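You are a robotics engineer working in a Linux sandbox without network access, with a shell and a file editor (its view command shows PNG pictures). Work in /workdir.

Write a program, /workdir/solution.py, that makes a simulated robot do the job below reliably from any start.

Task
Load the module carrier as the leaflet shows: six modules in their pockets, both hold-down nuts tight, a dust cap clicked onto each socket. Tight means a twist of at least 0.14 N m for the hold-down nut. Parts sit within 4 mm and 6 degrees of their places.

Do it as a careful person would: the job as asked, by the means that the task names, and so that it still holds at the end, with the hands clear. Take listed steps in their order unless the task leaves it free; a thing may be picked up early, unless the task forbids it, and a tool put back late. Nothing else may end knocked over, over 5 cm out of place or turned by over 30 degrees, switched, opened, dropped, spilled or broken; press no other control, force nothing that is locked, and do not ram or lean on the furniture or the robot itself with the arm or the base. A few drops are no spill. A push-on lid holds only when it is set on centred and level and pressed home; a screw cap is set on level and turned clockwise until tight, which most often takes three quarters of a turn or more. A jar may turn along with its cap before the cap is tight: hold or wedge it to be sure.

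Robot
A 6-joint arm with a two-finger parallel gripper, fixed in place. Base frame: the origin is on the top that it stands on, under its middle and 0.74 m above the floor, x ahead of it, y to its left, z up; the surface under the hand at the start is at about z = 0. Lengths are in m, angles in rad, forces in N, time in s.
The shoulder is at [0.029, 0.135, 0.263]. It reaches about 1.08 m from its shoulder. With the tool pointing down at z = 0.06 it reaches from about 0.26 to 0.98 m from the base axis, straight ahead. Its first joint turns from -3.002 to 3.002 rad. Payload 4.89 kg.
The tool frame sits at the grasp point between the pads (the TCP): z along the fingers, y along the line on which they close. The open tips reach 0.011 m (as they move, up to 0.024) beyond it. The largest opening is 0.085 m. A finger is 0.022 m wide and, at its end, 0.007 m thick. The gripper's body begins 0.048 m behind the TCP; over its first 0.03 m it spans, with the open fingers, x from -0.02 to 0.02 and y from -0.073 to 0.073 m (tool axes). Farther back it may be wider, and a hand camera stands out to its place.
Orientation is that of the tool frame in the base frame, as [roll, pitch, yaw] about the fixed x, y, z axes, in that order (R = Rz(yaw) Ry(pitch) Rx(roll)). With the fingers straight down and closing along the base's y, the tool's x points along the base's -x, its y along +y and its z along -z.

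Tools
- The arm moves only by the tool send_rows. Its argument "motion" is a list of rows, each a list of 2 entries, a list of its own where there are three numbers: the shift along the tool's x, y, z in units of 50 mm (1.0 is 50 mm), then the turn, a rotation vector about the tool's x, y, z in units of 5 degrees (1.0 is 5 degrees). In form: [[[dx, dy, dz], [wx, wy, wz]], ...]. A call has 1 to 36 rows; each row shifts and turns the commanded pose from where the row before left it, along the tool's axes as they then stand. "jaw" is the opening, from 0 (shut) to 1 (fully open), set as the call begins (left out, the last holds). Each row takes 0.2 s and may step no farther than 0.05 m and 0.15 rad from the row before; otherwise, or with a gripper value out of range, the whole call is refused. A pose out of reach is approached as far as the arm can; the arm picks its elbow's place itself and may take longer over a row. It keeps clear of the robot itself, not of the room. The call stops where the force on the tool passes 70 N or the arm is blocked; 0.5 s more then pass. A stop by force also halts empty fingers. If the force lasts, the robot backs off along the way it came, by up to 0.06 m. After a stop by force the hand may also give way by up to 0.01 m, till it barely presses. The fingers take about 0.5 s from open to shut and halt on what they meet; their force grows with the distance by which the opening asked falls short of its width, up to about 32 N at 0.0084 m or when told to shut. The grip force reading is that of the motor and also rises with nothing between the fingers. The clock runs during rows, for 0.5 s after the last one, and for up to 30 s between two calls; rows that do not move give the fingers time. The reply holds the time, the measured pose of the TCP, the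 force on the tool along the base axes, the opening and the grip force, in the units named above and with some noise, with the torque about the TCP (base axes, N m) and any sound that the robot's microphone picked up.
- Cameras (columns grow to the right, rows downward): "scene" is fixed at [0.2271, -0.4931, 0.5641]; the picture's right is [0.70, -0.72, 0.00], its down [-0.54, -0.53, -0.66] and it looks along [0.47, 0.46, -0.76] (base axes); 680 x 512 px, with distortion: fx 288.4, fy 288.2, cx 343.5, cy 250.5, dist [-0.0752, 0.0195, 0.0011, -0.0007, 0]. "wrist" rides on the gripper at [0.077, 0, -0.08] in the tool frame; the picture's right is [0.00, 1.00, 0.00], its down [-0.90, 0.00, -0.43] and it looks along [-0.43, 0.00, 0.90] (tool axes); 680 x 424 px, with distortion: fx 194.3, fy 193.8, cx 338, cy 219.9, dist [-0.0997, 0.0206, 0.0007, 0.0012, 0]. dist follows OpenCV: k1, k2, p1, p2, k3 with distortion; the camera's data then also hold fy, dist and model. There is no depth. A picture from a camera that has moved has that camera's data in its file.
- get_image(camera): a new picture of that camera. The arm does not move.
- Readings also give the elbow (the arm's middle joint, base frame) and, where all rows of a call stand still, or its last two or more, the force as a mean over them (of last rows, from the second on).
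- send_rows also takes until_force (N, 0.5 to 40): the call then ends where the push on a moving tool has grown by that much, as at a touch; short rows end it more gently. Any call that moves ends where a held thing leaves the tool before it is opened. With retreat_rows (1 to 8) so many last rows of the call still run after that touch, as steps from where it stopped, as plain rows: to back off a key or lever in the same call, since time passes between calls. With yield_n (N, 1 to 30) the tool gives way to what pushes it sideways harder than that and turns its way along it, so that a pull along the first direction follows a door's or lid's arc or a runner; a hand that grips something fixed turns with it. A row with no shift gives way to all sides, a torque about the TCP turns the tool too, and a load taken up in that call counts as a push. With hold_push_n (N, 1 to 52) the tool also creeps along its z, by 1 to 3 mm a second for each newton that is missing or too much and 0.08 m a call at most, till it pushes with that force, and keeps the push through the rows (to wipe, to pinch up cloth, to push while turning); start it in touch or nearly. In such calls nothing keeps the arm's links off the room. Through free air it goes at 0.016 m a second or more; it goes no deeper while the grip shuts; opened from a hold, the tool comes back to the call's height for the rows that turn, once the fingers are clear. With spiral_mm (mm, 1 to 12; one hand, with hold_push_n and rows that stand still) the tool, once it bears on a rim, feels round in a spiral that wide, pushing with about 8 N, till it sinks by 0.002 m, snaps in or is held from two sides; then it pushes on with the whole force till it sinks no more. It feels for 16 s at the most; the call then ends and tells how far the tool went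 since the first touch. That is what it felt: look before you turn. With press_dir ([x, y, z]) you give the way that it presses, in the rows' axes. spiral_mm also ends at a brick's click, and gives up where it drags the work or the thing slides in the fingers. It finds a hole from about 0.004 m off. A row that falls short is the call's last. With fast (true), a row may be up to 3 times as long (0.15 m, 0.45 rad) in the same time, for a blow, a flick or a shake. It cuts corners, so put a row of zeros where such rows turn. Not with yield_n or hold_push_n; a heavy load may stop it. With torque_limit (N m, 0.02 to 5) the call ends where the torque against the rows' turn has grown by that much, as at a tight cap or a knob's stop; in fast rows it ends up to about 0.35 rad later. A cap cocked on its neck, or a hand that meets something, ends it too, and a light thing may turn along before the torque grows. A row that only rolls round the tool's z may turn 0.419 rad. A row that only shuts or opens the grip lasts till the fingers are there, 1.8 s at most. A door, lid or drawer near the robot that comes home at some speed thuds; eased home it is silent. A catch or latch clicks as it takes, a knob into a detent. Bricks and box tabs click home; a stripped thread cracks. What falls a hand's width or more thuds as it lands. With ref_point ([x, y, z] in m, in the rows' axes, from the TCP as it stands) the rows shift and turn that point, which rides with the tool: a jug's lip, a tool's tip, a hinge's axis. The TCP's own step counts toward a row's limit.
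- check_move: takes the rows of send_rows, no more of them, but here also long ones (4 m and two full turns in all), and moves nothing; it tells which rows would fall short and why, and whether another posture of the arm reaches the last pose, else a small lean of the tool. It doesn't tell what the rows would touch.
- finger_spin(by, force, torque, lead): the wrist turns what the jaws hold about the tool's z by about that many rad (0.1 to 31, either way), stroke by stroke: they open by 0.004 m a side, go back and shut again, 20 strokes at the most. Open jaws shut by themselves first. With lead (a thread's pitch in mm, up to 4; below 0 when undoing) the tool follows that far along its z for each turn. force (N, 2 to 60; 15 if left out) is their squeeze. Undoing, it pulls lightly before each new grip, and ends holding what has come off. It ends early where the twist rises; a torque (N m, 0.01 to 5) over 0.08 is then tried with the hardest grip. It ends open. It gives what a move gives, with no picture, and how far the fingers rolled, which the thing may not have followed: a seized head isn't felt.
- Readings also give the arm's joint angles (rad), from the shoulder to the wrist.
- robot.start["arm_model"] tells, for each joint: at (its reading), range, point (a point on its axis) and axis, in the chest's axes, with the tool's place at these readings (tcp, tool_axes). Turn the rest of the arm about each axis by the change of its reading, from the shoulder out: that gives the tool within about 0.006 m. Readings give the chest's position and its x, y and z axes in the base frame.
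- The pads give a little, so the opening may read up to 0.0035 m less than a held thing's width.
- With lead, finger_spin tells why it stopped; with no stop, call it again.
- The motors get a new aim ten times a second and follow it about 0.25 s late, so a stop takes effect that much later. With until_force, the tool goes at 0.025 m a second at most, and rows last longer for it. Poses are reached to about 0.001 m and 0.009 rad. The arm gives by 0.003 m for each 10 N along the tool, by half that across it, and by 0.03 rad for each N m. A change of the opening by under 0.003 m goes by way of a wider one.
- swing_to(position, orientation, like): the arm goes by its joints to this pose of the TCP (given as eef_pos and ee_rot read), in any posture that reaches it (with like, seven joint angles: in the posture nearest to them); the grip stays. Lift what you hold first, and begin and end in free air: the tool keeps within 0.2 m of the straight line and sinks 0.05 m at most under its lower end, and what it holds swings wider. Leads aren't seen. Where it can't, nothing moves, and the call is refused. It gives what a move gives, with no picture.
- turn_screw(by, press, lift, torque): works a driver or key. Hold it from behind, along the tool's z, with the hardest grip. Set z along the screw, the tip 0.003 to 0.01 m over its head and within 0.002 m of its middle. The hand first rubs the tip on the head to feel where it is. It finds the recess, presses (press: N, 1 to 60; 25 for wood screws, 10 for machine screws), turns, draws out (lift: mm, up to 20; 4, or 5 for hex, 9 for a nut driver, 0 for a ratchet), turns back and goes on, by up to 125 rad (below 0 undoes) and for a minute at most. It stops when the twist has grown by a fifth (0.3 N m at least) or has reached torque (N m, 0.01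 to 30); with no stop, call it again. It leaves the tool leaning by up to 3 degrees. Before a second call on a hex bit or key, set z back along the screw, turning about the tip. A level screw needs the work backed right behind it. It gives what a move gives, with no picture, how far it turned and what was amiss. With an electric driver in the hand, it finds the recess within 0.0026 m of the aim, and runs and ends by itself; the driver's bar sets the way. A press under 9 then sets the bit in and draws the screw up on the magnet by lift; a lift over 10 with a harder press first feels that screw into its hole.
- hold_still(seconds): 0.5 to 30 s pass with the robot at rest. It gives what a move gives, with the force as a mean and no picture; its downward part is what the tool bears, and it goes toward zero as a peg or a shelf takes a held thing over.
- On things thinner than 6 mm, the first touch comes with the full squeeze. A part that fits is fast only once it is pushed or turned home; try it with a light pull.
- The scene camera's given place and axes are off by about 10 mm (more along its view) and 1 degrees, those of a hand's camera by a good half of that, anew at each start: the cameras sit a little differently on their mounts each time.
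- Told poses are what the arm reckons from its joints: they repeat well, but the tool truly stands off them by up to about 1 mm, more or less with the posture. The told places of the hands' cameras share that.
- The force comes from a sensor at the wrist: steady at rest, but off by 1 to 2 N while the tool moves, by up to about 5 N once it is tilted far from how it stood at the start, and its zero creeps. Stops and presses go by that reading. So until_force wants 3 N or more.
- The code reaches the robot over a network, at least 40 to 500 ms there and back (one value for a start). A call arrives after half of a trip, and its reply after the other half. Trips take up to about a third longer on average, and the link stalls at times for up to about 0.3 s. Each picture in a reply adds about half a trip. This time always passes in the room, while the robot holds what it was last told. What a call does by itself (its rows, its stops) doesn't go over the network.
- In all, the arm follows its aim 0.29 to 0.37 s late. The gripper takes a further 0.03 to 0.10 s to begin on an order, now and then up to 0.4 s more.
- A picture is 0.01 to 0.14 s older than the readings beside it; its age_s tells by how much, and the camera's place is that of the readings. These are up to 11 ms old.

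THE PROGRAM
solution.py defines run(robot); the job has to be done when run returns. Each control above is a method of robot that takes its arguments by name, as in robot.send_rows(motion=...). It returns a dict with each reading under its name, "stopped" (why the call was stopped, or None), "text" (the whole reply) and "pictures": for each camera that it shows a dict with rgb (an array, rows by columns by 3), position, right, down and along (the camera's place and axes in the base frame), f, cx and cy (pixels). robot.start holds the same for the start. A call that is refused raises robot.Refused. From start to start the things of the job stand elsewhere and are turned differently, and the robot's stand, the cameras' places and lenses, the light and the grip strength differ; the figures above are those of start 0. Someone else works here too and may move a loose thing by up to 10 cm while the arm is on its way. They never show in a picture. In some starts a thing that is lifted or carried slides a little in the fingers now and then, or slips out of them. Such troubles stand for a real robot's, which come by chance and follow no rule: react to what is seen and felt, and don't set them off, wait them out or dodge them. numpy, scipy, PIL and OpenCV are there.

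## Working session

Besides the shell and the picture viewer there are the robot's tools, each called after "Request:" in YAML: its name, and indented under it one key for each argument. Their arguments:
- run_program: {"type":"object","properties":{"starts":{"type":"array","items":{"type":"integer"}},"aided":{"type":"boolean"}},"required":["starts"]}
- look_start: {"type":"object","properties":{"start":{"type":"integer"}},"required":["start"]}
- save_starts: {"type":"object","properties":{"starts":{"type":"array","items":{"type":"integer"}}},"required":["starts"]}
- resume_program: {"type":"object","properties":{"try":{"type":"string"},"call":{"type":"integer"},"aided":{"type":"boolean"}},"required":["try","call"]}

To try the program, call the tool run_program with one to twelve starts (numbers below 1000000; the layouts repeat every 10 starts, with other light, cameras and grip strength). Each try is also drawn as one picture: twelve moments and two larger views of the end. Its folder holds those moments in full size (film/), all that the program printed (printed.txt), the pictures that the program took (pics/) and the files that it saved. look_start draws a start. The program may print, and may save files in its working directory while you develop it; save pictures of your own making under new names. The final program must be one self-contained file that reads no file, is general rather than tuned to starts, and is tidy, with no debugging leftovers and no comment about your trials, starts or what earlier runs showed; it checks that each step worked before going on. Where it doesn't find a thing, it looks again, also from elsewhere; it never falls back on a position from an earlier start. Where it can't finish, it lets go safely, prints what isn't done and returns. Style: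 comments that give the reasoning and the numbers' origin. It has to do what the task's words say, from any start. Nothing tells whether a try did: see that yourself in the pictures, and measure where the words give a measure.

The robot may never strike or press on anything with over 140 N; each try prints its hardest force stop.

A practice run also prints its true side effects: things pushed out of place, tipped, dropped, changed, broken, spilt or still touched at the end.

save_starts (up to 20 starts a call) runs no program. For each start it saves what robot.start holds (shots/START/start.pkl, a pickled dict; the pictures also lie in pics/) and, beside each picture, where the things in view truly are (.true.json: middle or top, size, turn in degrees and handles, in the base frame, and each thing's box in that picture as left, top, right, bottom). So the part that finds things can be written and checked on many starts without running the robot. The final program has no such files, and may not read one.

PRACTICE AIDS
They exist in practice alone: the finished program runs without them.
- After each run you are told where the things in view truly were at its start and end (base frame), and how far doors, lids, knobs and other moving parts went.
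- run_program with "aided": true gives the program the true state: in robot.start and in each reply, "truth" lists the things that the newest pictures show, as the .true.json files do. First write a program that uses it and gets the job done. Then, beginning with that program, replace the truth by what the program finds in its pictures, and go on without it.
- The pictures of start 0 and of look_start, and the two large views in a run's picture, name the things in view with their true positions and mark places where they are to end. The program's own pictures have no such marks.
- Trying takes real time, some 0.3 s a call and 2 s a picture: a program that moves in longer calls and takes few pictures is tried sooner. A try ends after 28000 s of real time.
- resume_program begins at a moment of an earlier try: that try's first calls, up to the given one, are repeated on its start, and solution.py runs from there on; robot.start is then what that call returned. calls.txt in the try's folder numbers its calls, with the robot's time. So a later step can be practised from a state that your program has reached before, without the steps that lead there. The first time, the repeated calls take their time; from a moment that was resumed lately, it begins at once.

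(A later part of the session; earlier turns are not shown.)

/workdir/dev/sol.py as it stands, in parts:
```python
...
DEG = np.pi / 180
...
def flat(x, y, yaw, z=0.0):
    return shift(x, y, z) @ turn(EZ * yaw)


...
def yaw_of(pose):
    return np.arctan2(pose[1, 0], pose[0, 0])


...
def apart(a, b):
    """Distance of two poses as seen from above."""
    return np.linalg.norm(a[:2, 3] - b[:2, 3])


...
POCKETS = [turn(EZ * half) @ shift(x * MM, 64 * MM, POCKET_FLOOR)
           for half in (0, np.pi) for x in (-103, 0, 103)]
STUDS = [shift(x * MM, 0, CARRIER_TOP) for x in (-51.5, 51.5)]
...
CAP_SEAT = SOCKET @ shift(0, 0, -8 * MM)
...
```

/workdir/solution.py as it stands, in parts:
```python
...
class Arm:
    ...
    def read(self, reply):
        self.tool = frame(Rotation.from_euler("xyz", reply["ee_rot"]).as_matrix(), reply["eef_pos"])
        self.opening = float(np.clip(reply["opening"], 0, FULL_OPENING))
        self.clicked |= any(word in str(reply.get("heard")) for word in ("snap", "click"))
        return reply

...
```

View /tmp/a.png

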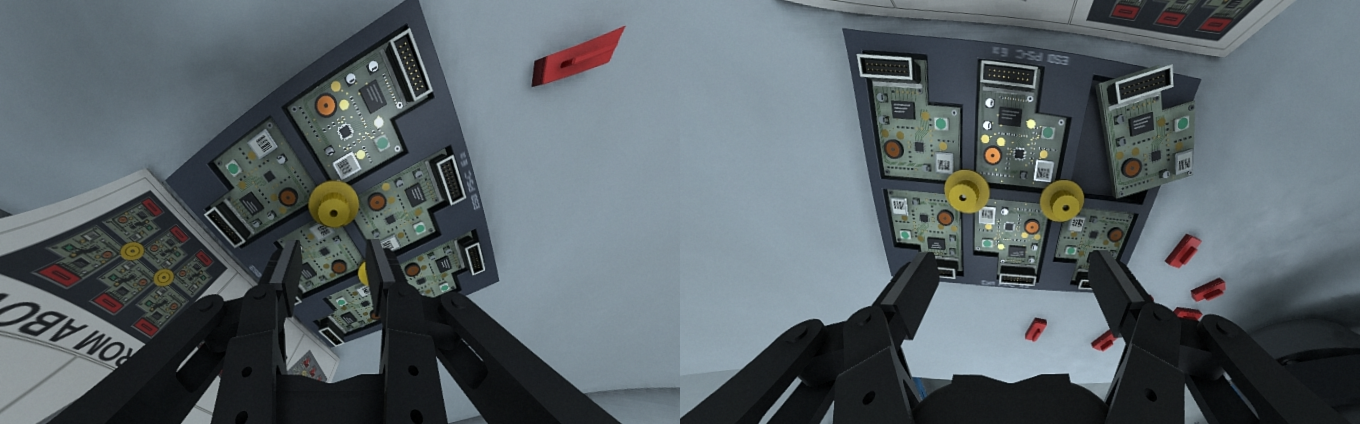

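Request:
run_program:
  starts: [4320,4321,4322,4323,4324,4325,4326,4327,4328,4329,4333,4337]

```text
start 4320: the program ran to its end; ended at 919 s after 407 calls; force stops 0; side effects: none; picture: runs/039_start4320/film.png
truly, at the start (base frame, m): module carrier middle [0.553, -0.035, 0.02], turned -45.0 degrees; tested control module middle [0.354, -0.177, 0.015], turned 138.0 degrees; tested control module middle [0.248, 0.114, 0.015], turned 141.0 degrees; tested control module middle [0.442, 0.191, 0.015], turned -55.0 degrees; tested control module middle [0.417, 0.359, 0.015], turned 41.0 degrees; tested control module middle [0.726, -0.211, 0.015], turned 138.0 degrees; tested control module middle [0.976, -0.17, 0.015], turned -2.0 degrees; dust cap middle [0.878, -0.235, 0.011], turned -91.0 degrees; dust cap middle [0.777, -0.292, 0.011], turned -152.0 degrees; dust cap middle [0.911, -0.307, 0.011], turned -70.0 degrees; dust cap middle [0.444, -0.241, 0.011], turned 77.0 degrees; dust cap middle [0.865, -0.391, 0.011], turned 5.0 degrees; dust cap middle [0.487, -0.36, 0.011], turned -56.0 degrees; hold-down nut middle [0.593, -0.301, 0.011], turned -146.0 degrees; hold-down nut middle [0.713, -0.349, 0.011], turned 70.0 degrees; leaflet middle [0.728, 0.16, 0.133], turned -45.0 degrees
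truly, at the end (base frame, m): module carrier middle [0.551, -0.035, 0.02], turned -45.0 degrees; tested control module middle [0.58, -0.152, 0.021], turned 136.0 degrees; tested control module middle [0.435, -0.008, 0.021], turned 136.0 degrees; tested control module middle [0.523, 0.083, 0.021], turned -45.0 degrees; tested control module middle [0.507, -0.081, 0.021], turned 135.0 degrees; tested control module middle [0.597, 0.01, 0.021], turned -45.0 degrees; tested control module middle [0.669, -0.062, 0.021], turned -44.0 degrees; dust cap middle [0.487, -0.123, 0.039], turned -46.0 degrees; dust cap middle [0.616, 0.053, 0.039], turned -44.0 degrees; dust cap middle [0.416, -0.051, 0.039], turned 135.0 degrees; dust cap middle [0.542, 0.125, 0.039], turned -45.0 degrees; dust cap middle [0.561, -0.195, 0.039], turned -44.0 degrees; dust cap middle [0.688, -0.019, 0.039], turned -44.0 degrees; hold-down nut middle [0.515, 0.001, 0.034], turned -41.0 degrees; hold-down nut middle [0.588, -0.072, 0.034], turned 36.0 degrees; leaflet middle [0.728, 0.16, 0.133], turned -45.0 degrees
module 4: a move ended early (stopped in row 1: the held thing left the tool; the commanded pose is now the measured one)
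nut 2: a move ended early (stopped in row 1: the held thing left the tool; the commanded pose is now the measured one)
The carrier is loaded.

start 4321: the program ran to its end; ended at 888 s after 405 calls; force stops 0; side effects: none; picture: runs/039_start4321/film.png
truly, at the start (base frame, m): module carrier middle [0.537, -0.05, 0.02], turned -45.0 degrees; tested control module middle [0.246, -0.02, 0.015], turned -52.0 degrees; tested control module middle [0.178, 0.233, 0.015], turned -81.0 degrees; tested control module middle [0.303, 0.139, 0.015], turned 96.0 degrees; tested control module middle [0.427, 0.272, 0.015], turned 88.0 degrees; tested control module middle [0.697, -0.255, 0.015], turned -141.0 degrees; tested control module middle [0.877, -0.215, 0.015], turned -166.0 degrees; dust cap middle [0.784, -0.155, 0.011], turned -116.0 degrees; dust cap middle [0.594, -0.314, 0.011], turned 54.0 degrees; dust cap middle [0.759, -0.431, 0.011], turned -117.0 degrees; dust cap middle [0.884, -0.373, 0.011], turned -116.0 degrees; dust cap middle [0.433, -0.246, 0.011], turned -59.0 degrees; dust cap middle [0.702, -0.41, 0.011], turned -143.0 degrees; hold-down nut middle [0.695, -0.512, 0.011], turned 120.0 degrees; hold-down nut middle [0.611, -0.473, 0.011], turned 14.0 degrees; leaflet middle [0.754, 0.134, 0.133], turned -45.0 degrees
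truly, at the end (base frame, m): module carrier middle [0.535, -0.049, 0.02], turned -45.0 degrees; tested control module middle [0.489, -0.096, 0.021], turned 135.0 degrees; tested control module middle [0.562, -0.168, 0.021], turned 135.0 degrees; tested control module middle [0.417, -0.022, 0.021], turned 135.0 degrees; tested control module middle [0.507, 0.068, 0.021], turned -45.0 degrees; tested control module middle [0.579, -0.005, 0.021], turned -45.0 degrees; tested control module middle [0.653, -0.078, 0.021], turned -45.0 degrees; dust cap middle [0.526, 0.111, 0.039], turned -45.0 degrees; dust cap middle [0.672, -0.035, 0.039], turned 135.0 degrees; dust cap middle [0.469, -0.138, 0.039], turned -45.0 degrees; dust cap middle [0.397, -0.065, 0.039], turned 135.0 degrees; dust cap middle [0.599, 0.037, 0.039], turned 135.0 degrees; dust cap middle [0.543, -0.211, 0.039], turned 135.0 degrees; hold-down nut middle [0.572, -0.086, 0.034], turned -135.0 degrees; hold-down nut middle [0.499, -0.013, 0.034], turned -26.0 degrees; leaflet middle [0.754, 0.134, 0.133], turned -45.0 degrees
module 3: the fingers missed the module
The carrier is loaded.

start 4322: the program ran to its end; ended at 991 s after 421 calls; force stops 0; side effects: none; picture: runs/039_start4322/film.png
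truly, at the start (base frame, m): module carrier middle [0.513, -0.111, 0.02], turned -48.0 degrees; tested control module middle [0.225, -0.009, 0.015], turned 131.0 degrees; tested control module middle [0.172, 0.174, 0.015], turned -142.0 degrees; tested control module middle [0.374, 0.097, 0.015], turned 47.0 degrees; tested control module middle [0.345, 0.324, 0.015], turned 99.0 degrees; tested control module middle [0.713, -0.256, 0.015], turned -27.0 degrees; tested control module middle [0.921, -0.23, 0.015], turned 116.0 degrees; dust cap middle [0.533, -0.387, 0.011], turned 17.0 degrees; dust cap middle [0.554, -0.541, 0.011], turned -58.0 degrees; dust cap middle [0.684, -0.421, 0.011], turned 77.0 degrees; dust cap middle [0.833, -0.361, 0.011], turned -134.0 degrees; dust cap middle [0.94, -0.411, 0.011], turned -52.0 degrees; dust cap middle [0.647, -0.351, 0.011], turned 90.0 degrees; hold-down nut middle [0.429, -0.378, 0.011], turned -109.0 degrees; hold-down nut middle [0.755, -0.566, 0.011], turned -50.0 degrees; leaflet middle [0.75, 0.069, 0.133], turned -42.0 degrees
truly, at the end (base frame, m): module carrier middle [0.511, -0.109, 0.02], turned -48.0 degrees; tested control module middle [0.396, -0.075, 0.021], turned 132.0 degrees; tested control module middle [0.464, -0.152, 0.021], turned 132.0 degrees; tested control module middle [0.49, 0.01, 0.021], turned -48.0 degrees; tested control module middle [0.533, -0.228, 0.021], turned 132.0 degrees; tested control module middle [0.559, -0.067, 0.021], turned -48.0 degrees; tested control module middle [0.628, -0.142, 0.021], turned -48.0 degrees; dust cap middle [0.581, -0.026, 0.039], turned 133.0 degrees; dust cap middle [0.442, -0.193, 0.039], turned -49.0 degrees; dust cap middle [0.511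, -0.269, 0.039], turned 132.0 degrees; dust cap middle [0.65, -0.101, 0.039], turned -48.0 degrees; dust cap middle [0.374, -0.117, 0.039], turned 132.0 degrees; dust cap middle [0.512, 0.051, 0.039], turned -48.0 degrees; hold-down nut middle [0.477, -0.071, 0.034], turned 83.0 degrees; hold-down nut middle [0.546, -0.147, 0.034], turned 52.0 degrees; leaflet middle [0.75, 0.069, 0.133], turned -42.0 degrees
module 6: the arm fell short of the part
The carrier is loaded.

start 4323: the program ran to its end; ended at 978 s after 453 calls; force stops 0; side effects: none; picture: runs/039_start4323/film.png
truly, at the start (base frame, m): module carrier middle [0.349, -0.295, 0.02], turned -88.0 degrees; tested control module middle [0.224, -0.065, 0.015], turned -85.0 degrees; tested control module middle [0.193, 0.083, 0.015], turned -59.0 degrees; tested control module middle [0.382, -0.038, 0.015], turned -92.0 degrees; tested control module middle [0.571, 0.0, 0.015], turned -5.0 degrees; tested control module middle [0.388, -0.542, 0.015], turned 167.0 degrees; tested control module middle [0.524, -0.728, 0.015], turned 59.0 degrees; dust cap middle [0.141, -0.319, 0.011], turned -108.0 degrees; dust cap middle [0.115, -0.684, 0.011], turned -95.0 degrees; dust cap middle [0.15, -0.758, 0.011], turned 114.0 degrees; dust cap middle [0.238, -0.546, 0.011], turned -125.0 degrees; dust cap middle [0.295, -0.73, 0.011], turned -5.0 degrees; dust cap middle [0.167, -0.523, 0.011], turned 172.0 degrees; hold-down nut middle [0.249, -0.625, 0.011], turned -80.0 degrees; hold-down nut middle [0.072, -0.536, 0.011], turned -108.0 degrees
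truly, at the end (base frame, m): module carrier middle [0.348, -0.293, 0.02], turned -88.0 degrees; tested control module middle [0.284, -0.295, 0.021], turned 92.0 degrees; tested control module middle [0.28, -0.193, 0.021], turned 92.0 degrees; tested control module middle [0.407, -0.187, 0.021], turned -88.0 degrees; tested control module middle [0.287, -0.398, 0.021], turned 92.0 degrees; tested control module middle [0.412, -0.291, 0.021], turned -88.0 degrees; tested control module middle [0.415, -0.393, 0.021], turned -88.0 degrees; dust cap middle [0.45, -0.17, 0.039], turned 91.0 degrees; dust cap middle [0.244, -0.416, 0.039], turned -88.0 degrees; dust cap middle [0.237, -0.21, 0.039], turned -88.0 degrees; dust cap middle [0.455, -0.273, 0.039], turned 91.0 degrees; dust cap middle [0.241, -0.312, 0.039], turned -89.0 degrees; dust cap middle [0.458, -0.376, 0.039], turned -88.0 degrees; hold-down nut middle [0.346, -0.242, 0.034], turned 101.0 degrees; hold-down nut middle [0.35, -0.345, 0.034], turned 107.0 degrees; leaflet middle [0.622, -0.302, 0.133], turned -88.0 degrees
module 6: a move ended early (stopped in row 9: the held thing left the tool; the commanded pose is now the measured one)
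nut 1: a move ended early (stopped in row 7: the held thing left the tool; the commanded pose is now the measured one)
cap 5: the fingers missed the cap
The carrier is loaded.

start 4324: the program ran to its end; ended at 1119 s after 427 calls; force stops 0; side effects: none; picture: runs/039_start4324/film.png
truly, at the start (base frame, m): module carrier middle [0.47, 0.027, 0.02], turned -48.0 degrees; tested control module middle [0.237, 0.133, 0.015], turned -55.0 degrees; tested control module middle [0.086, 0.176, 0.015], turned -48.0 degrees; tested control module middle [0.422, 0.342, 0.015], turned -160.0 degrees; tested control module middle [0.118, 0.329, 0.015], turned 38.0 degrees; tested control module middle [0.705, -0.124, 0.015], turned -78.0 degrees; tested control module middle [0.919, -0.216, 0.015], turned 1.0 degrees; dust cap middle [0.727, -0.374, 0.011], turned 91.0 degrees; dust cap middle [0.689, -0.286, 0.011], turned -14.0 degrees; dust cap middle [0.569, -0.365, 0.011], turned 143.0 degrees; dust cap middle [0.305, -0.24, 0.011], turned -146.0 degrees; dust cap middle [0.378, -0.259, 0.011], turned 47.0 degrees; dust cap middle [0.327, -0.349, 0.011], turned 31.0 degrees; hold-down nut middle [0.411, -0.368, 0.011], turned 39.0 degrees; hold-down nut middle [0.263, -0.122, 0.011], turned 92.0 degrees
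truly, at the end (base frame, m): module carrier middle [0.468, 0.027, 0.02], turned -48.0 degrees; tested control module middle [0.49, -0.092, 0.021], turned 133.0 degrees; tested control module middle [0.353, 0.061, 0.021], turned 132.0 degrees; tested control module middle [0.423, -0.016, 0.021], turned 132.0 degrees; tested control module middle [0.515, 0.07, 0.021], turned -48.0 degrees; tested control module middle [0.446, 0.146, 0.021], turned -48.0 degrees; tested control module middle [0.585, -0.007, 0.021], turned -48.0 degrees; dust cap middle [0.331, 0.02, 0.039], turned -47.0 degrees; dust cap middle [0.607, 0.034, 0.039], turned -48.0 degrees; dust cap middle [0.469, -0.134, 0.039], turned 133.0 degrees; dust cap middle [0.537, 0.112, 0.039], turned -48.0 degrees; dust cap middle [0.468, 0.187, 0.039], turned -48.0 degrees; dust cap middle [0.401, -0.057, 0.039], turned -48.0 degrees; hold-down nut middle [0.433, 0.065, 0.034], turned -100.0 degrees; hold-down nut middle [0.503, -0.011, 0.034], turned 74.0 degrees; leaflet middle [0.698, 0.189, 0.133], turned -46.0 degrees
cap 6: a move ended early (stopped in row 13: the held thing left the tool; the commanded pose is now the measured one)
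The carrier is loaded.

start 4325: the program ran to its end; ended at 948 s after 383 calls; force stops 0; side effects: none; picture: runs/039_start4325/film.png
truly, at the start (base frame, m): module carrier middle [0.332, -0.418, 0.02], turned -84.0 degrees; tested control module middle [0.27, -0.17, 0.015], turned 96.0 degrees; tested control module middle [0.263, -0.035, 0.015], turned -104.0 degrees; tested control module middle [0.422, -0.148, 0.015], turned 59.0 degrees; tested control module middle [0.458, 0.024, 0.015], turned 13.0 degrees; tested control module middle [0.427, -0.686, 0.015], turned -96.0 degrees; tested control module middle [0.506, -0.853, 0.015], turned -159.0 degrees; dust cap middle [0.045, -0.451, 0.011], turned 50.0 degrees; dust cap middle [0.58, -0.676, 0.011], turned -13.0 degrees; dust cap middle [0.109, -0.666, 0.011], turned 93.0 degrees; dust cap middle [0.214, -0.643, 0.011], turned 112.0 degrees; dust cap middle [0.031, -0.738, 0.011], turned -55.0 degrees; dust cap middle [0.284, -0.897, 0.011], turned 60.0 degrees; hold-down nut middle [0.308, -0.767, 0.011], turned -164.0 degrees; hold-down nut middle [0.196, -0.888, 0.011], turned -65.0 degrees; leaflet middle [0.634, -0.415, 0.133], turned -90.0 degrees
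truly, at the end (base frame, m): module carrier middle [0.331, -0.416, 0.02], turned -84.0 degrees; tested control module middle [0.267, -0.424, 0.021], turned 96.0 degrees; tested control module middle [0.278, -0.525, 0.021], turned 96.0 degrees; tested control module middle [0.383, -0.308, 0.021], turned -84.0 degrees; tested control module middle [0.405, -0.512, 0.021], turned -84.0 degrees; tested control module middle [0.395, -0.409, 0.021], turned -84.0 degrees; tested control module middle [0.256, -0.321, 0.021], turned 96.0 degrees; dust cap middle [0.236, -0.546, 0.039], turned -84.0 degrees; dust cap middle [0.214, -0.342, 0.039], turned 96.0 degrees; dust cap middle [0.437, -0.389, 0.039], turned -85.0 degrees; dust cap middle [0.425, -0.287, 0.039], turned -84.0 degrees; dust cap middle [0.447, -0.492, 0.039], turned -84.0 degrees; dust cap middle [0.225, -0.444, 0.039], turned -84.0 degrees; hold-down nut middle [0.326, -0.365, 0.034], turned 53.0 degrees; hold-down nut middle [0.336, -0.468, 0.034], turned 30.0 degrees; leaflet middle [0.634, -0.415, 0.133], turned -90.0 degrees
The carrier is loaded.

start 4326: the program ran to its end; ended at 927 s after 398 calls; force stops 0; side effects: none; picture: runs/039_start4326/film.png
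truly, at the start (base frame, m): module carrier middle [0.675, 0.214, 0.02], turned -137.0 degrees; tested control module middle [0.574, 0.502, 0.015], turned -33.0 degrees; tested control module middle [0.834, 0.677, 0.015], turned -75.0 degrees; tested control module middle [0.889, 0.378, 0.015], turned -160.0 degrees; tested control module middle [0.975, 0.524, 0.015], turned 149.0 degrees; tested control module middle [0.53, 0.014, 0.015], turned -131.0 degrees; tested control module middle [0.442, -0.185, 0.015], turned 44.0 degrees; dust cap middle [0.455, 0.352, 0.011], turned -60.0 degrees; dust cap middle [0.387, 0.183, 0.011], turned 65.0 degrees; dust cap middle [0.334, 0.275, 0.011], turned -74.0 degrees; dust cap middle [0.288, 0.123, 0.011], turned -144.0 degrees; dust cap middle [0.443, 0.082, 0.011], turned 120.0 degrees; dust cap middle [0.325, 0.072, 0.011], turned 82.0 degrees; hold-down nut middle [0.406, 0.035, 0.011], turned 41.0 degrees; hold-down nut middle [0.276, -0.078, 0.011], turned -28.0 degrees; leaflet middle [0.862, 0.042, 0.133], turned -135.0 degrees
truly, at the end (base frame, m): module carrier middle [0.674, 0.214, 0.02], turned -137.0 degrees; tested control module middle [0.793, 0.237, 0.021], turned -137.0 degrees; tested control module middle [0.706, 0.33, 0.021], turned 43.0 degrees; tested control module middle [0.555, 0.188, 0.021], turned 43.0 degrees; tested control module middle [0.631, 0.26, 0.021], turned 43.0 degrees; tested control module middle [0.717, 0.167, 0.021], turned -137.0 degrees; tested control module middle [0.642, 0.097, 0.021], turned -137.0 degrees; dust cap middle [0.835, 0.216, 0.039], turned -137.0 degrees; dust cap middle [0.684, 0.075, 0.039], turned 42.0 degrees; dust cap middle [0.513, 0.21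, 0.039], turned 42.0 degrees; dust cap middle [0.664, 0.351, 0.039], turned -137.0 degrees; dust cap middle [0.759, 0.145, 0.039], turned 43.0 degrees; dust cap middle [0.59, 0.281, 0.039], turned -137.0 degrees; hold-down nut middle [0.711, 0.249, 0.034], turned 176.0 degrees; hold-down nut middle [0.636, 0.179, 0.034], turned -134.0 degrees; leaflet middle [0.862, 0.042, 0.133], turned -135.0 degrees
The carrier is loaded.

start 4327: the program ran to its end; ended at 1028 s after 458 calls; force stops 0; side effects: none; picture: runs/039_start4327/film.png
truly, at the start (base frame, m): module carrier middle [0.218, -0.352, 0.02], turned 4.0 degrees; tested control module middle [0.192, -0.077, 0.015], turned 73.0 degrees; tested control module middle [0.262, 0.105, 0.015], turned -17.0 degrees; tested control module middle [0.348, -0.113, 0.015], turned 25.0 degrees; tested control module middle [0.445, 0.126, 0.015], turned -76.0 degrees; tested control module middle [0.389, -0.578, 0.015], turned -81.0 degrees; tested control module middle [0.371, -0.687, 0.015], turned -90.0 degrees; dust cap middle [0.127, -0.557, 0.011], turned -71.0 degrees; dust cap middle [0.41, -0.805, 0.011], turned -31.0 degrees; dust cap middle [0.05, -0.645, 0.011], turned 147.0 degrees; dust cap middle [0.249, -0.848, 0.011], turned -33.0 degrees; dust cap middle [0.153, -0.761, 0.011], turned 17.0 degrees; dust cap middle [0.269, -0.734, 0.011], turned -160.0 degrees; hold-down nut middle [0.184, -0.692, 0.011], turned -116.0 degrees; hold-down nut middle [0.209, -0.564, 0.011], turned -81.0 degrees
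truly, at the end (base frame, m): module carrier middle [0.218, -0.35, 0.02], turned 4.0 degrees; tested control module middle [0.119, -0.42, 0.021], turned -177.0 degrees; tested control module middle [0.222, -0.413, 0.021], turned -177.0 degrees; tested control module middle [0.112, -0.291, 0.021], turned 4.0 degrees; tested control module middle [0.325, -0.406, 0.021], turned -176.0 degrees; tested control module middle [0.214, -0.286, 0.021], turned 4.0 degrees; tested control module middle [0.317, -0.28, 0.021], turned 4.0 degrees; dust cap middle [0.093, -0.248, 0.039], turned -177.0 degrees; dust cap middle [0.344, -0.449, 0.039], turned 4.0 degrees; dust cap middle [0.195, -0.243, 0.039], turned -176.0 degrees; dust cap middle [0.137, -0.463, 0.039], turned -177.0 degrees; dust cap middle [0.241, -0.456, 0.039], turned 3.0 degrees; dust cap middle [0.298, -0.237, 0.039], turned -176.0 degrees; hold-down nut middle [0.269, -0.346, 0.034], turned 69.0 degrees; hold-down nut middle [0.166, -0.353, 0.034], turned -76.0 degrees; leaflet middle [0.58, -0.311, 0.133], turned -89.0 degrees
module 4: the fingers missed the module
The carrier is loaded.

start 4328: the program ran to its end; ended at 1089 s after 438 calls; force stops 0; side effects: none; picture: runs/039_start4328/film.png
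truly, at the start (base frame, m): module carrier middle [0.402, -0.226, 0.02], turned 46.0 degrees; tested control module middle [0.247, -0.04, 0.015], turned -179.0 degrees; tested control module middle [0.409, 0.319, 0.015], turned -138.0 degrees; tested control module middle [0.35, 0.187, 0.015], turned 96.0 degrees; tested control module middle [0.509, 0.038, 0.015], turned 144.0 degrees; tested control module middle [0.826, -0.203, 0.015], turned -62.0 degrees; tested control module middle [0.969, -0.31, 0.015], turned 42.0 degrees; dust cap middle [0.69, -0.433, 0.011], turned -5.0 degrees; dust cap middle [0.757, -0.294, 0.011], turned 42.0 degrees; dust cap middle [0.654, -0.289, 0.011], turned -18.0 degrees; dust cap middle [0.562, -0.36, 0.011], turned -160.0 degrees; dust cap middle [0.635, -0.106, 0.011], turned 67.0 degrees; dust cap middle [0.631, -0.396, 0.011], turned -108.0 degrees; hold-down nut middle [0.863, -0.399, 0.011], turned 53.0 degrees; hold-down nut middle [0.792, -0.593, 0.011], turned 32.0 degrees; leaflet middle [0.694, 0.119, 0.133], turned -44.0 degrees
truly, at the end (base frame, m): module carrier middle [0.402, -0.223, 0.02], turned 46.0 degrees; tested control module middle [0.376, -0.342, 0.021], turned -134.0 degrees; tested control module middle [0.448, -0.268, 0.021], turned -134.0 degrees; tested control module middle [0.429, -0.106, 0.021], turned 46.0 degrees; tested control module middle [0.285, -0.254, 0.021], turned 45.0 degrees; tested control module middle [0.356, -0.179, 0.021], turned 46.0 degrees; tested control module middle [0.52, -0.195, 0.021], turned -134.0 degrees; dust cap middle [0.491, -0.287, 0.039], turned -134.0 degrees; dust cap middle [0.418, -0.361, 0.039], turned -134.0 degrees; dust cap middle [0.387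, -0.087, 0.039], turned 45.0 degrees; dust cap middle [0.242, -0.234, 0.039], turned -134.0 degrees; dust cap middle [0.313, -0.16, 0.039], turned -135.0 degrees; dust cap middle [0.562, -0.214, 0.039], turned -134.0 degrees; hold-down nut middle [0.366, -0.26, 0.034], turned 103.0 degrees; hold-down nut middle [0.438, -0.187, 0.034], turned -104.0 degrees
module 4: the fingers missed the module
module 5: a move ended early (stopped in row 8: the held thing left the tool; the commanded pose is now the measured one)
module 6: a move ended early (stopped in row 10: the held thing left the tool; the commanded pose is now the measured one)
The carrier is loaded.

start 4329: the program ran to its end; ended at 1071 s after 474 calls; force stops 0; side effects: none; picture: runs/039_start4329/film.png
truly, at the start (base frame, m): module carrier middle [0.307, -0.341, 0.02], turned -87.0 degrees; tested control module middle [0.208, -0.08, 0.015], turned -114.0 degrees; tested control module middle [0.197, 0.068, 0.015], turned 65.0 degrees; tested control module middle [0.39, -0.109, 0.015], turned -94.0 degrees; tested control module middle [0.459, 0.054, 0.015], turned 124.0 degrees; tested control module middle [0.291, -0.693, 0.015], turned -2.0 degrees; tested control module middle [0.534, -0.664, 0.015], turned 149.0 degrees; dust cap middle [0.408, -0.559, 0.011], turned 93.0 degrees; dust cap middle [0.028, -0.656, 0.011], turned 97.0 degrees; dust cap middle [0.308, -0.892, 0.011], turned -57.0 degrees; dust cap middle [0.059, -0.782, 0.011], turned 82.0 degrees; dust cap middle [0.148, -0.686, 0.011], turned -95.0 degrees; dust cap middle [0.185, -0.802, 0.011], turned -93.0 degrees; hold-down nut middle [0.097, -0.455, 0.011], turned 141.0 degrees; hold-down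 nut middle [0.197, -0.572, 0.011], turned 114.0 degrees
truly, at the end (base frame, m): module carrier middle [0.306, -0.339, 0.02], turned -87.0 degrees; tested control module middle [0.241, -0.343, 0.021], turned 93.0 degrees; tested control module middle [0.236, -0.239, 0.021], turned 93.0 degrees; tested control module middle [0.364, -0.234, 0.021], turned -87.0 degrees; tested control module middle [0.246, -0.445, 0.021], turned 93.0 degrees; tested control module middle [0.369, -0.337, 0.021], turned -87.0 degrees; tested control module middle [0.373, -0.44, 0.021], turned -87.0 degrees; dust cap middle [0.408, -0.216, 0.039], turned -88.0 degrees; dust cap middle [0.203, -0.463, 0.039], turned 92.0 degrees; dust cap middle [0.193, -0.257, 0.039], turned -87.0 degrees; dust cap middle [0.198, -0.361, 0.039], turned 92.0 degrees; dust cap middle [0.412, -0.319, 0.039], turned 93.0 degrees; dust cap middle [0.417, -0.422, 0.039], turned -88.0 degrees; hold-down nut middle [0.303, -0.288, 0.034], turned 30.0 degrees; hold-down nut middle [0.308, -0.391, 0.034], turned -78.0 degrees; leaflet middle [0.569, -0.286, 0.133], turned -89.0 degrees
module 1: the fingers missed the module
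module 1: a move ended early (stopped in row 7: the held thing left the tool; the commanded pose is now the measured one)
module 6: a move ended early (stopped in row 7: the held thing left the tool; the commanded pose is now the measured one)
nut 2: a move ended early (stopped in row 7: the held thing left the tool; the commanded pose is now the measured one)
The carrier is loaded.

start 4333: the program ran to its end; ended at 937 s after 411 calls; force stops 0; side effects: none; picture: runs/039_start4333/film.png
truly, at the start (base frame, m): module carrier middle [0.349, -0.295, 0.02], turned -88.0 degrees; tested control module middle [0.224, -0.065, 0.015], turned -85.0 degrees; tested control module middle [0.193, 0.083, 0.015], turned -59.0 degrees; tested control module middle [0.382, -0.038, 0.015], turned -92.0 degrees; tested control module middle [0.571, 0.0, 0.015], turned -5.0 degrees; tested control module middle [0.388, -0.542, 0.015], turned 167.0 degrees; tested control module middle [0.524, -0.728, 0.015], turned 59.0 degrees; dust cap middle [0.141, -0.319, 0.011], turned -108.0 degrees; dust cap middle [0.115, -0.684, 0.011], turned -95.0 degrees; dust cap middle [0.15, -0.758, 0.011], turned 114.0 degrees; dust cap middle [0.238, -0.546, 0.011], turned -125.0 degrees; dust cap middle [0.295, -0.73, 0.011], turned -5.0 degrees; dust cap middle [0.167, -0.523, 0.011], turned 172.0 degrees; hold-down nut middle [0.249, -0.625, 0.011], turned -80.0 degrees; hold-down nut middle [0.072, -0.536, 0.011], turned -108.0 degrees
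truly, at the end (base frame, m): module carrier middle [0.347, -0.294, 0.02], turned -88.0 degrees; tested control module middle [0.283, -0.296, 0.021], turned 92.0 degrees; tested control module middle [0.278, -0.193, 0.021], turned 92.0 degrees; tested control module middle [0.407, -0.188, 0.021], turned -88.0 degrees; tested control module middle [0.288, -0.399, 0.021], turned 92.0 degrees; tested control module middle [0.411, -0.292, 0.021], turned -88.0 degrees; tested control module middle [0.414, -0.394, 0.021], turned -88.0 degrees; dust cap middle [0.451, -0.17, 0.039], turned 91.0 degrees; dust cap middle [0.244, -0.417, 0.039], turned -88.0 degrees; dust cap middle [0.235, -0.21, 0.039], turned -88.0 degrees; dust cap middle [0.454, -0.274, 0.039], turned 92.0 degrees; dust cap middle [0.24, -0.313, 0.039], turned -88.0 degrees; dust cap middle [0.458, -0.376, 0.039], turned -88.0 degrees; hold-down nut middle [0.346, -0.242, 0.034], turned 160.0 degrees; hold-down nut middle [0.349, -0.345, 0.034], turned 113.0 degrees; leaflet middle [0.622, -0.302, 0.133], turned -88.0 degrees
The carrier is loaded.

start 4337: the program ran to its end; ended at 1177 s after 526 calls; force stops 0; side effects: none; picture: runs/039_start4337/film.png
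truly, at the start (base frame, m): module carrier middle [0.218, -0.353, 0.02], turned 3.0 degrees; tested control module middle [0.192, -0.077, 0.015], turned 73.0 degrees; tested control module middle [0.262, 0.105, 0.015], turned -17.0 degrees; tested control module middle [0.348, -0.113, 0.015], turned 25.0 degrees; tested control module middle [0.445, 0.126, 0.015], turned -76.0 degrees; tested control module middle [0.389, -0.578, 0.015], turned -81.0 degrees; tested control module middle [0.371, -0.688, 0.015], turned -90.0 degrees; dust cap middle [0.126, -0.557, 0.011], turned -71.0 degrees; dust cap middle [0.41, -0.805, 0.011], turned -31.0 degrees; dust cap middle [0.05, -0.645, 0.011], turned 147.0 degrees; dust cap middle [0.249, -0.848, 0.011], turned -33.0 degrees; dust cap middle [0.153, -0.762, 0.011], turned 17.0 degrees; dust cap middle [0.269, -0.734, 0.011], turned -160.0 degrees; hold-down nut middle [0.184, -0.692, 0.011], turned -116.0 degrees; hold-down nut middle [0.209, -0.564, 0.011], turned -81.0 degrees; leaflet middle [0.58, -0.311, 0.133], turned -89.0 degrees
truly, at the end (base frame, m): module carrier middle [0.218, -0.35, 0.02], turned 3.0 degrees; tested control module middle [0.12, -0.42, 0.021], turned -177.0 degrees; tested control module middle [0.223, -0.414, 0.021], turned -177.0 degrees; tested control module middle [0.113, -0.292, 0.021], turned 3.0 degrees; tested control module middle [0.326, -0.409, 0.021], turned -177.0 degrees; tested control module middle [0.216, -0.286, 0.021], turned 3.0 degrees; tested control module middle [0.317, -0.282, 0.021], turned 3.0 degrees; dust cap middle [0.094, -0.249, 0.039], turned -177.0 degrees; dust cap middle [0.344, -0.452, 0.039], turned 4.0 degrees; dust cap middle [0.198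, -0.243, 0.039], turned 3.0 degrees; dust cap middle [0.138, -0.463, 0.039], turned -177.0 degrees; dust cap middle [0.241, -0.457, 0.039], turned 3.0 degrees; dust cap middle [0.299, -0.239, 0.039], turned 3.0 degrees; hold-down nut middle [0.27, -0.347, 0.034], turned 71.0 degrees; hold-down nut middle [0.167, -0.353, 0.034], turned 85.0 degrees; leaflet middle [0.58, -0.311, 0.133], turned -89.0 degrees
nut 1: a move ended early (stopped in row 1: the held thing left the tool; the commanded pose is now the measured one)
nut 1: nut 1 is not tight
The carrier is loaded.
```

```bash
cd /workdir; cmp solution.py runs/039_start4337/solution.py && echo same; cd dev; python3 - <<'E'
from sol import *
D={4320:((.551,-.035,-45),[(.58,-.152,136),(.435,-.008,136),(.523,.083,-45),(.507,-.081,135),(.597,.01,-45),(.669,-.062,-44)],[(.487,-.123,-46),(.616,.053,-44),(.416,-.051,135),(.542,.125,-45),(.561,-.195,-44),(.688,-.019,-44)],[(.515,.001),(.588,-.072)]),
4321:((.535,-.049,-45),[(.489,-.096,135),(.562,-.168,135),(.417,-.022,135),(.507,.068,-45),(.579,-.005,-45),(.653,-.078,-45)],[(.526,.111,-45),(.672,-.035,135),(.469,-.138,-45),(.397,-.065,135),(.599,.037,135),(.543,-.211,135)],[(.572,-.086),(.499,-.013)]),
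4322:((.511,-.109,-48),[(.396,-.075,132),(.464,-.152,132),(.49,.01,-48),(.533,-.228,132),(.559,-.067,-48),(.628,-.142,-48)],[(.581,-.026,133),(.442,-.193,-49),(.511,-.269,132),(.65,-.101,-48),(.374,-.117,132),(.512,.051,-48)],[(.477,-.071),(.546,-.147)]),
4323:((.348,-.293,-88),[(.284,-.295,92),(.28,-.193,92),(.407,-.187,-88),(.287,-.398,92),(.412,-.291,-88),(.415,-.393,-88)],[(.45,-.17,91),(.244,-.416,-88),(.237,-.21,-88),(.455,-.273,91),(.241,-.312,-89),(.458,-.376,-88)],[(.346,-.242),(.35,-.345)]),
4324:((.468,.027,-48),[(.49,-.092,133),(.353,.061,132),(.423,-.016,132),(.515,.07,-48),(.446,.146,-48),(.585,-.007,-48)],[(.331,.02,-47),(.607,.034,-48),(.469,-.134,133),(.537,.112,-48),(.468,.187,-48),(.401,-.057,-48)],[(.433,.065),(.503,-.011)]),
4325:((.331,-.416,-84),[(.267,-.424,96),(.278,-.525,96),(.383,-.308,-84),(.405,-.512,-84),(.395,-.409,-84),(.256,-.321,96)],[(.236,-.546,-84),(.214,-.342,96),(.437,-.389,-85),(.425,-.287,-84),(.447,-.492,-84),(.225,-.444,-84)],[(.326,-.365),(.336,-.468)]),
4326:((.674,.214,-137),[(.793,.237,-137),(.706,.33,43),(.555,.188,43),(.631,.26,43),(.717,.167,-137),(.642,.097,-137)],[(.835,.216,-137),(.684,.075,42),(.513,.21,42),(.664,.351,-137),(.759,.145,43),(.59,.281,-137)],[(.711,.249),(.636,.179)]),
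4327:((.218,-.35,4),[(.119,-.42,-177),(.222,-.413,-177),(.112,-.291,4),(.325,-.406,-176),(.214,-.286,4),(.317,-.28,4)],[(.093,-.248,-177),(.344,-.449,4),(.195,-.243,-176),(.137,-.463,-177),(.241,-.456,3),(.298,-.237,-176)],[(.269,-.346),(.166,-.353)]),
4328:((.402,-.223,46),[(.376,-.342,-134),(.448,-.268,-134),(.429,-.106,46),(.285,-.254,45),(.356,-.179,46),(.52,-.195,-134)],[(.491,-.287,-134),(.418,-.361,-134),(.387,-.087,45),(.242,-.234,-134),(.313,-.16,-135),(.562,-.214,-134)],[(.366,-.26),(.438,-.187)]),
4329:((.306,-.339,-87),[(.241,-.343,93),(.236,-.239,93),(.364,-.234,-87),(.246,-.445,93),(.369,-.337,-87),(.373,-.44,-87)],[(.408,-.216,-88),(.203,-.463,92),(.193,-.257,-87),(.198,-.361,92),(.412,-.319,93),(.417,-.422,-88)],[(.303,-.288),(.308,-.391)]),
4333:((.347,-.294,-88),[(.283,-.296,92),(.278,-.193,92),(.407,-.188,-88),(.288,-.399,92),(.411,-.292,-88),(.414,-.394,-88)],[(.451,-.17,91),(.244,-.417,-88),(.235,-.21,-88),(.454,-.274,92),(.24,-.313,-88),(.458,-.376,-88)],[(.346,-.242),(.349,-.345)]),
4337:((.218,-.35,3),[(.12,-.42,-177),(.223,-.414,-177),(.113,-.292,3),(.326,-.409,-177),(.216,-.286,3),(.317,-.282,3)],[(.094,-.249,-177),(.344,-.452,4),(.198,-.243,3),(.138,-.463,-177),(.241,-.457,3),(.299,-.239,3)],[(.27,-.347),(.167,-.353)])}
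F=lambda p:flat(p[0],p[1],(p[2] if len(p)>2 else 0)*DEG)
for k,(c,M,C,N) in D.items():
    c=F(c); out=[]
    for got,seats,per in ((M,[c@p for p in POCKETS],360),(C,[c@p@CAP_SEAT for p in POCKETS],180),(N,[c@s for s in STUDS],1e-6)):
        e=[(apart(s,g)*1e3,abs(((yaw_of(s)-yaw_of(g))/DEG+per/2)%per-per/2)) for s in seats for g in [min(map(F,got),key=lambda g:apart(g,s))]]
        out.append('%.1f mm %.0f deg'%tuple(np.max(e,0)))
    print(k,*out,sep=' | ')
E
cd ..; echo slips $(grep -l "left the tool" runs/03[89]_*/printed.txt | wc -l) $(cat runs/03[89]_*/printed.txt | grep -c "left the tool"); echo missed $(grep -l "missed" runs/03[89]_*/printed.txt | wc -l); cat runs/03[89]_*/printed.txt | grep -v -E "left the tool|missed|loaded"; grep get_image runs/039_start4337/calls.txt | awk '$2>380 && $2<1000 {printf "%s@%s ",$1,$2}'
```

```text
same
4320 | 2.2 mm 1 deg | 2.9 mm 1 deg | 0.8 mm 0 deg
4321 | 1.9 mm 0 deg | 2.2 mm 0 deg | 0.8 mm 0 deg
4322 | 1.5 mm 0 deg | 1.3 mm 1 deg | 0.6 mm 0 deg
4323 | 1.6 mm 0 deg | 1.2 mm 1 deg | 0.6 mm 0 deg
4324 | 2.6 mm 1 deg | 2.1 mm 1 deg | 0.6 mm 0 deg
4325 | 1.4 mm 0 deg | 1.7 mm 1 deg | 0.9 mm 0 deg
4326 | 2.6 mm 0 deg | 1.6 mm 1 deg | 0.7 mm 0 deg
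4327 | 2.6 mm 1 deg | 3.4 mm 1 deg | 0.9 mm 0 deg
4328 | 2.1 mm 1 deg | 2.2 mm 1 deg | 1.1 mm 0 deg
4329 | 2.7 mm 0 deg | 2.0 mm 1 deg | 0.9 mm 0 deg
4333 | 1.5 mm 0 deg | 1.8 mm 1 deg | 1.0 mm 0 deg
4337 | 1.9 mm 0 deg | 1.8 mm 1 deg | 0.6 mm 0 deg
slips 8 13
missed 7
module 2: the module hangs too crooked to be put in
module 3: module 3 does not show in its place
module 1: a move ended early (None)
module 6: the arm fell short of the part
nut 1: nut 1 is not tight
201@380.4 204@385.7 206@387.7 212@411.8 214@416.0 216@422.5 285@675.5 289@680.0 290@680.5 292@685.4 314@755.5 316@757.6 318@765.1 322@773.0 325@781.7 327@783.5 332@790.2 334@794.4 386@975.5 388@977.7 403@986.5 413@995.0 
```

View /workdir/runs/039_start4337/film.png

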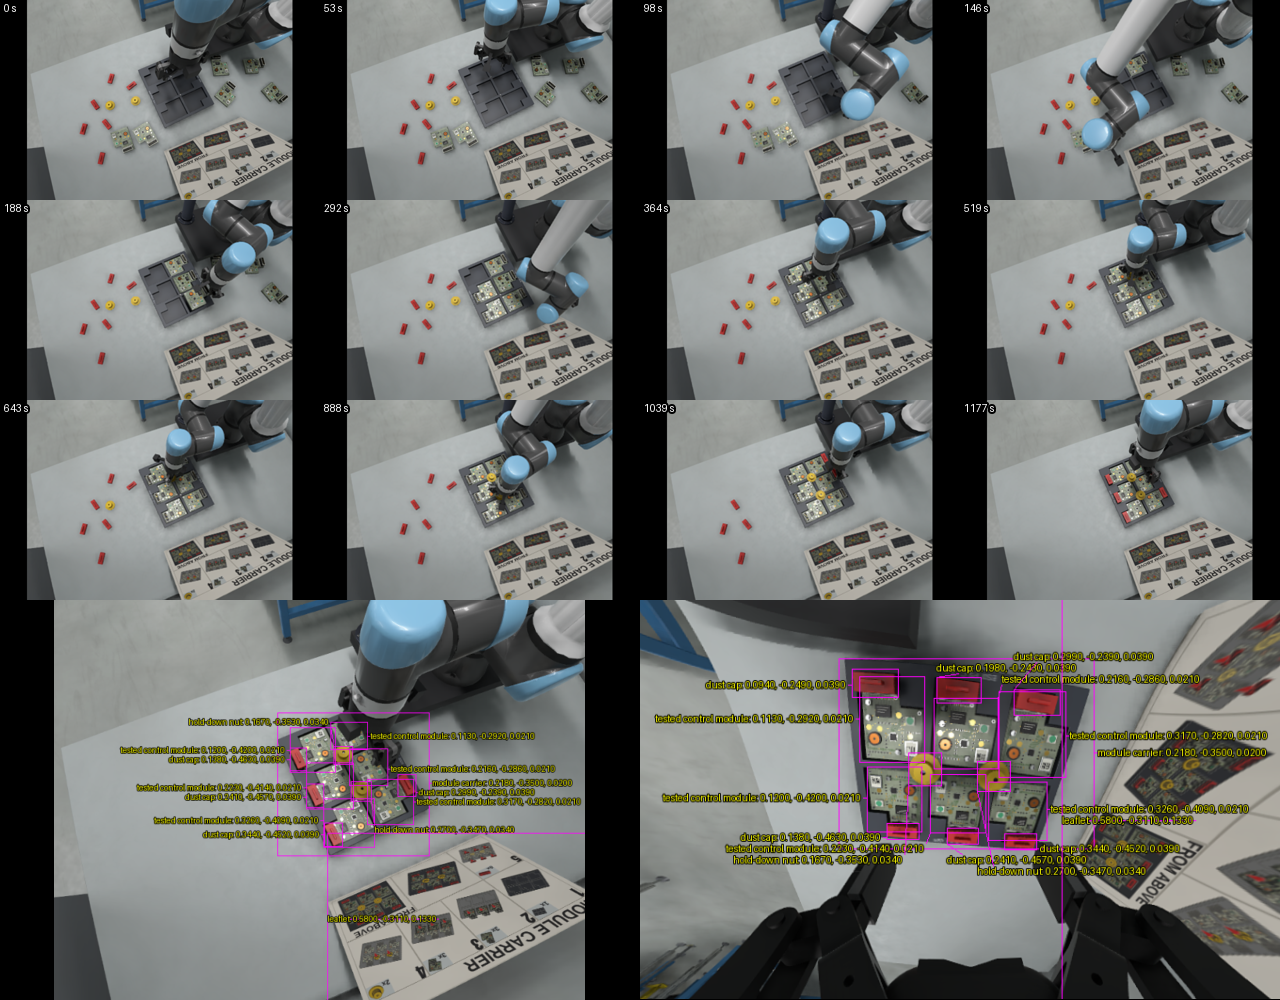

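```bash
cd /workdir && ls -l solution.py && wc -l solution.py && python3 -c "import ast;ast.parse(open('solution.py').read());print('parses')" && grep -nE "^(import|from) " solution.py && (grep -nE "\bopen\(|pickle|truth|imread|imwrite|np\.load|np\.save" solution.py || echo "no file access or truth use")
```

```text
-rw-r--r-- 1 agent agent 97964 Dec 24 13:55 solution.py
2008 solution.py
parses
11:import collections
12:import contextlib
13:import functools
14:import heapq
15:import itertools
17:import cv2
18:import numpy as np
19:from scipy.optimize import least_squares
20:from scipy.spatial.transform import Rotation
no file access or truth use
```

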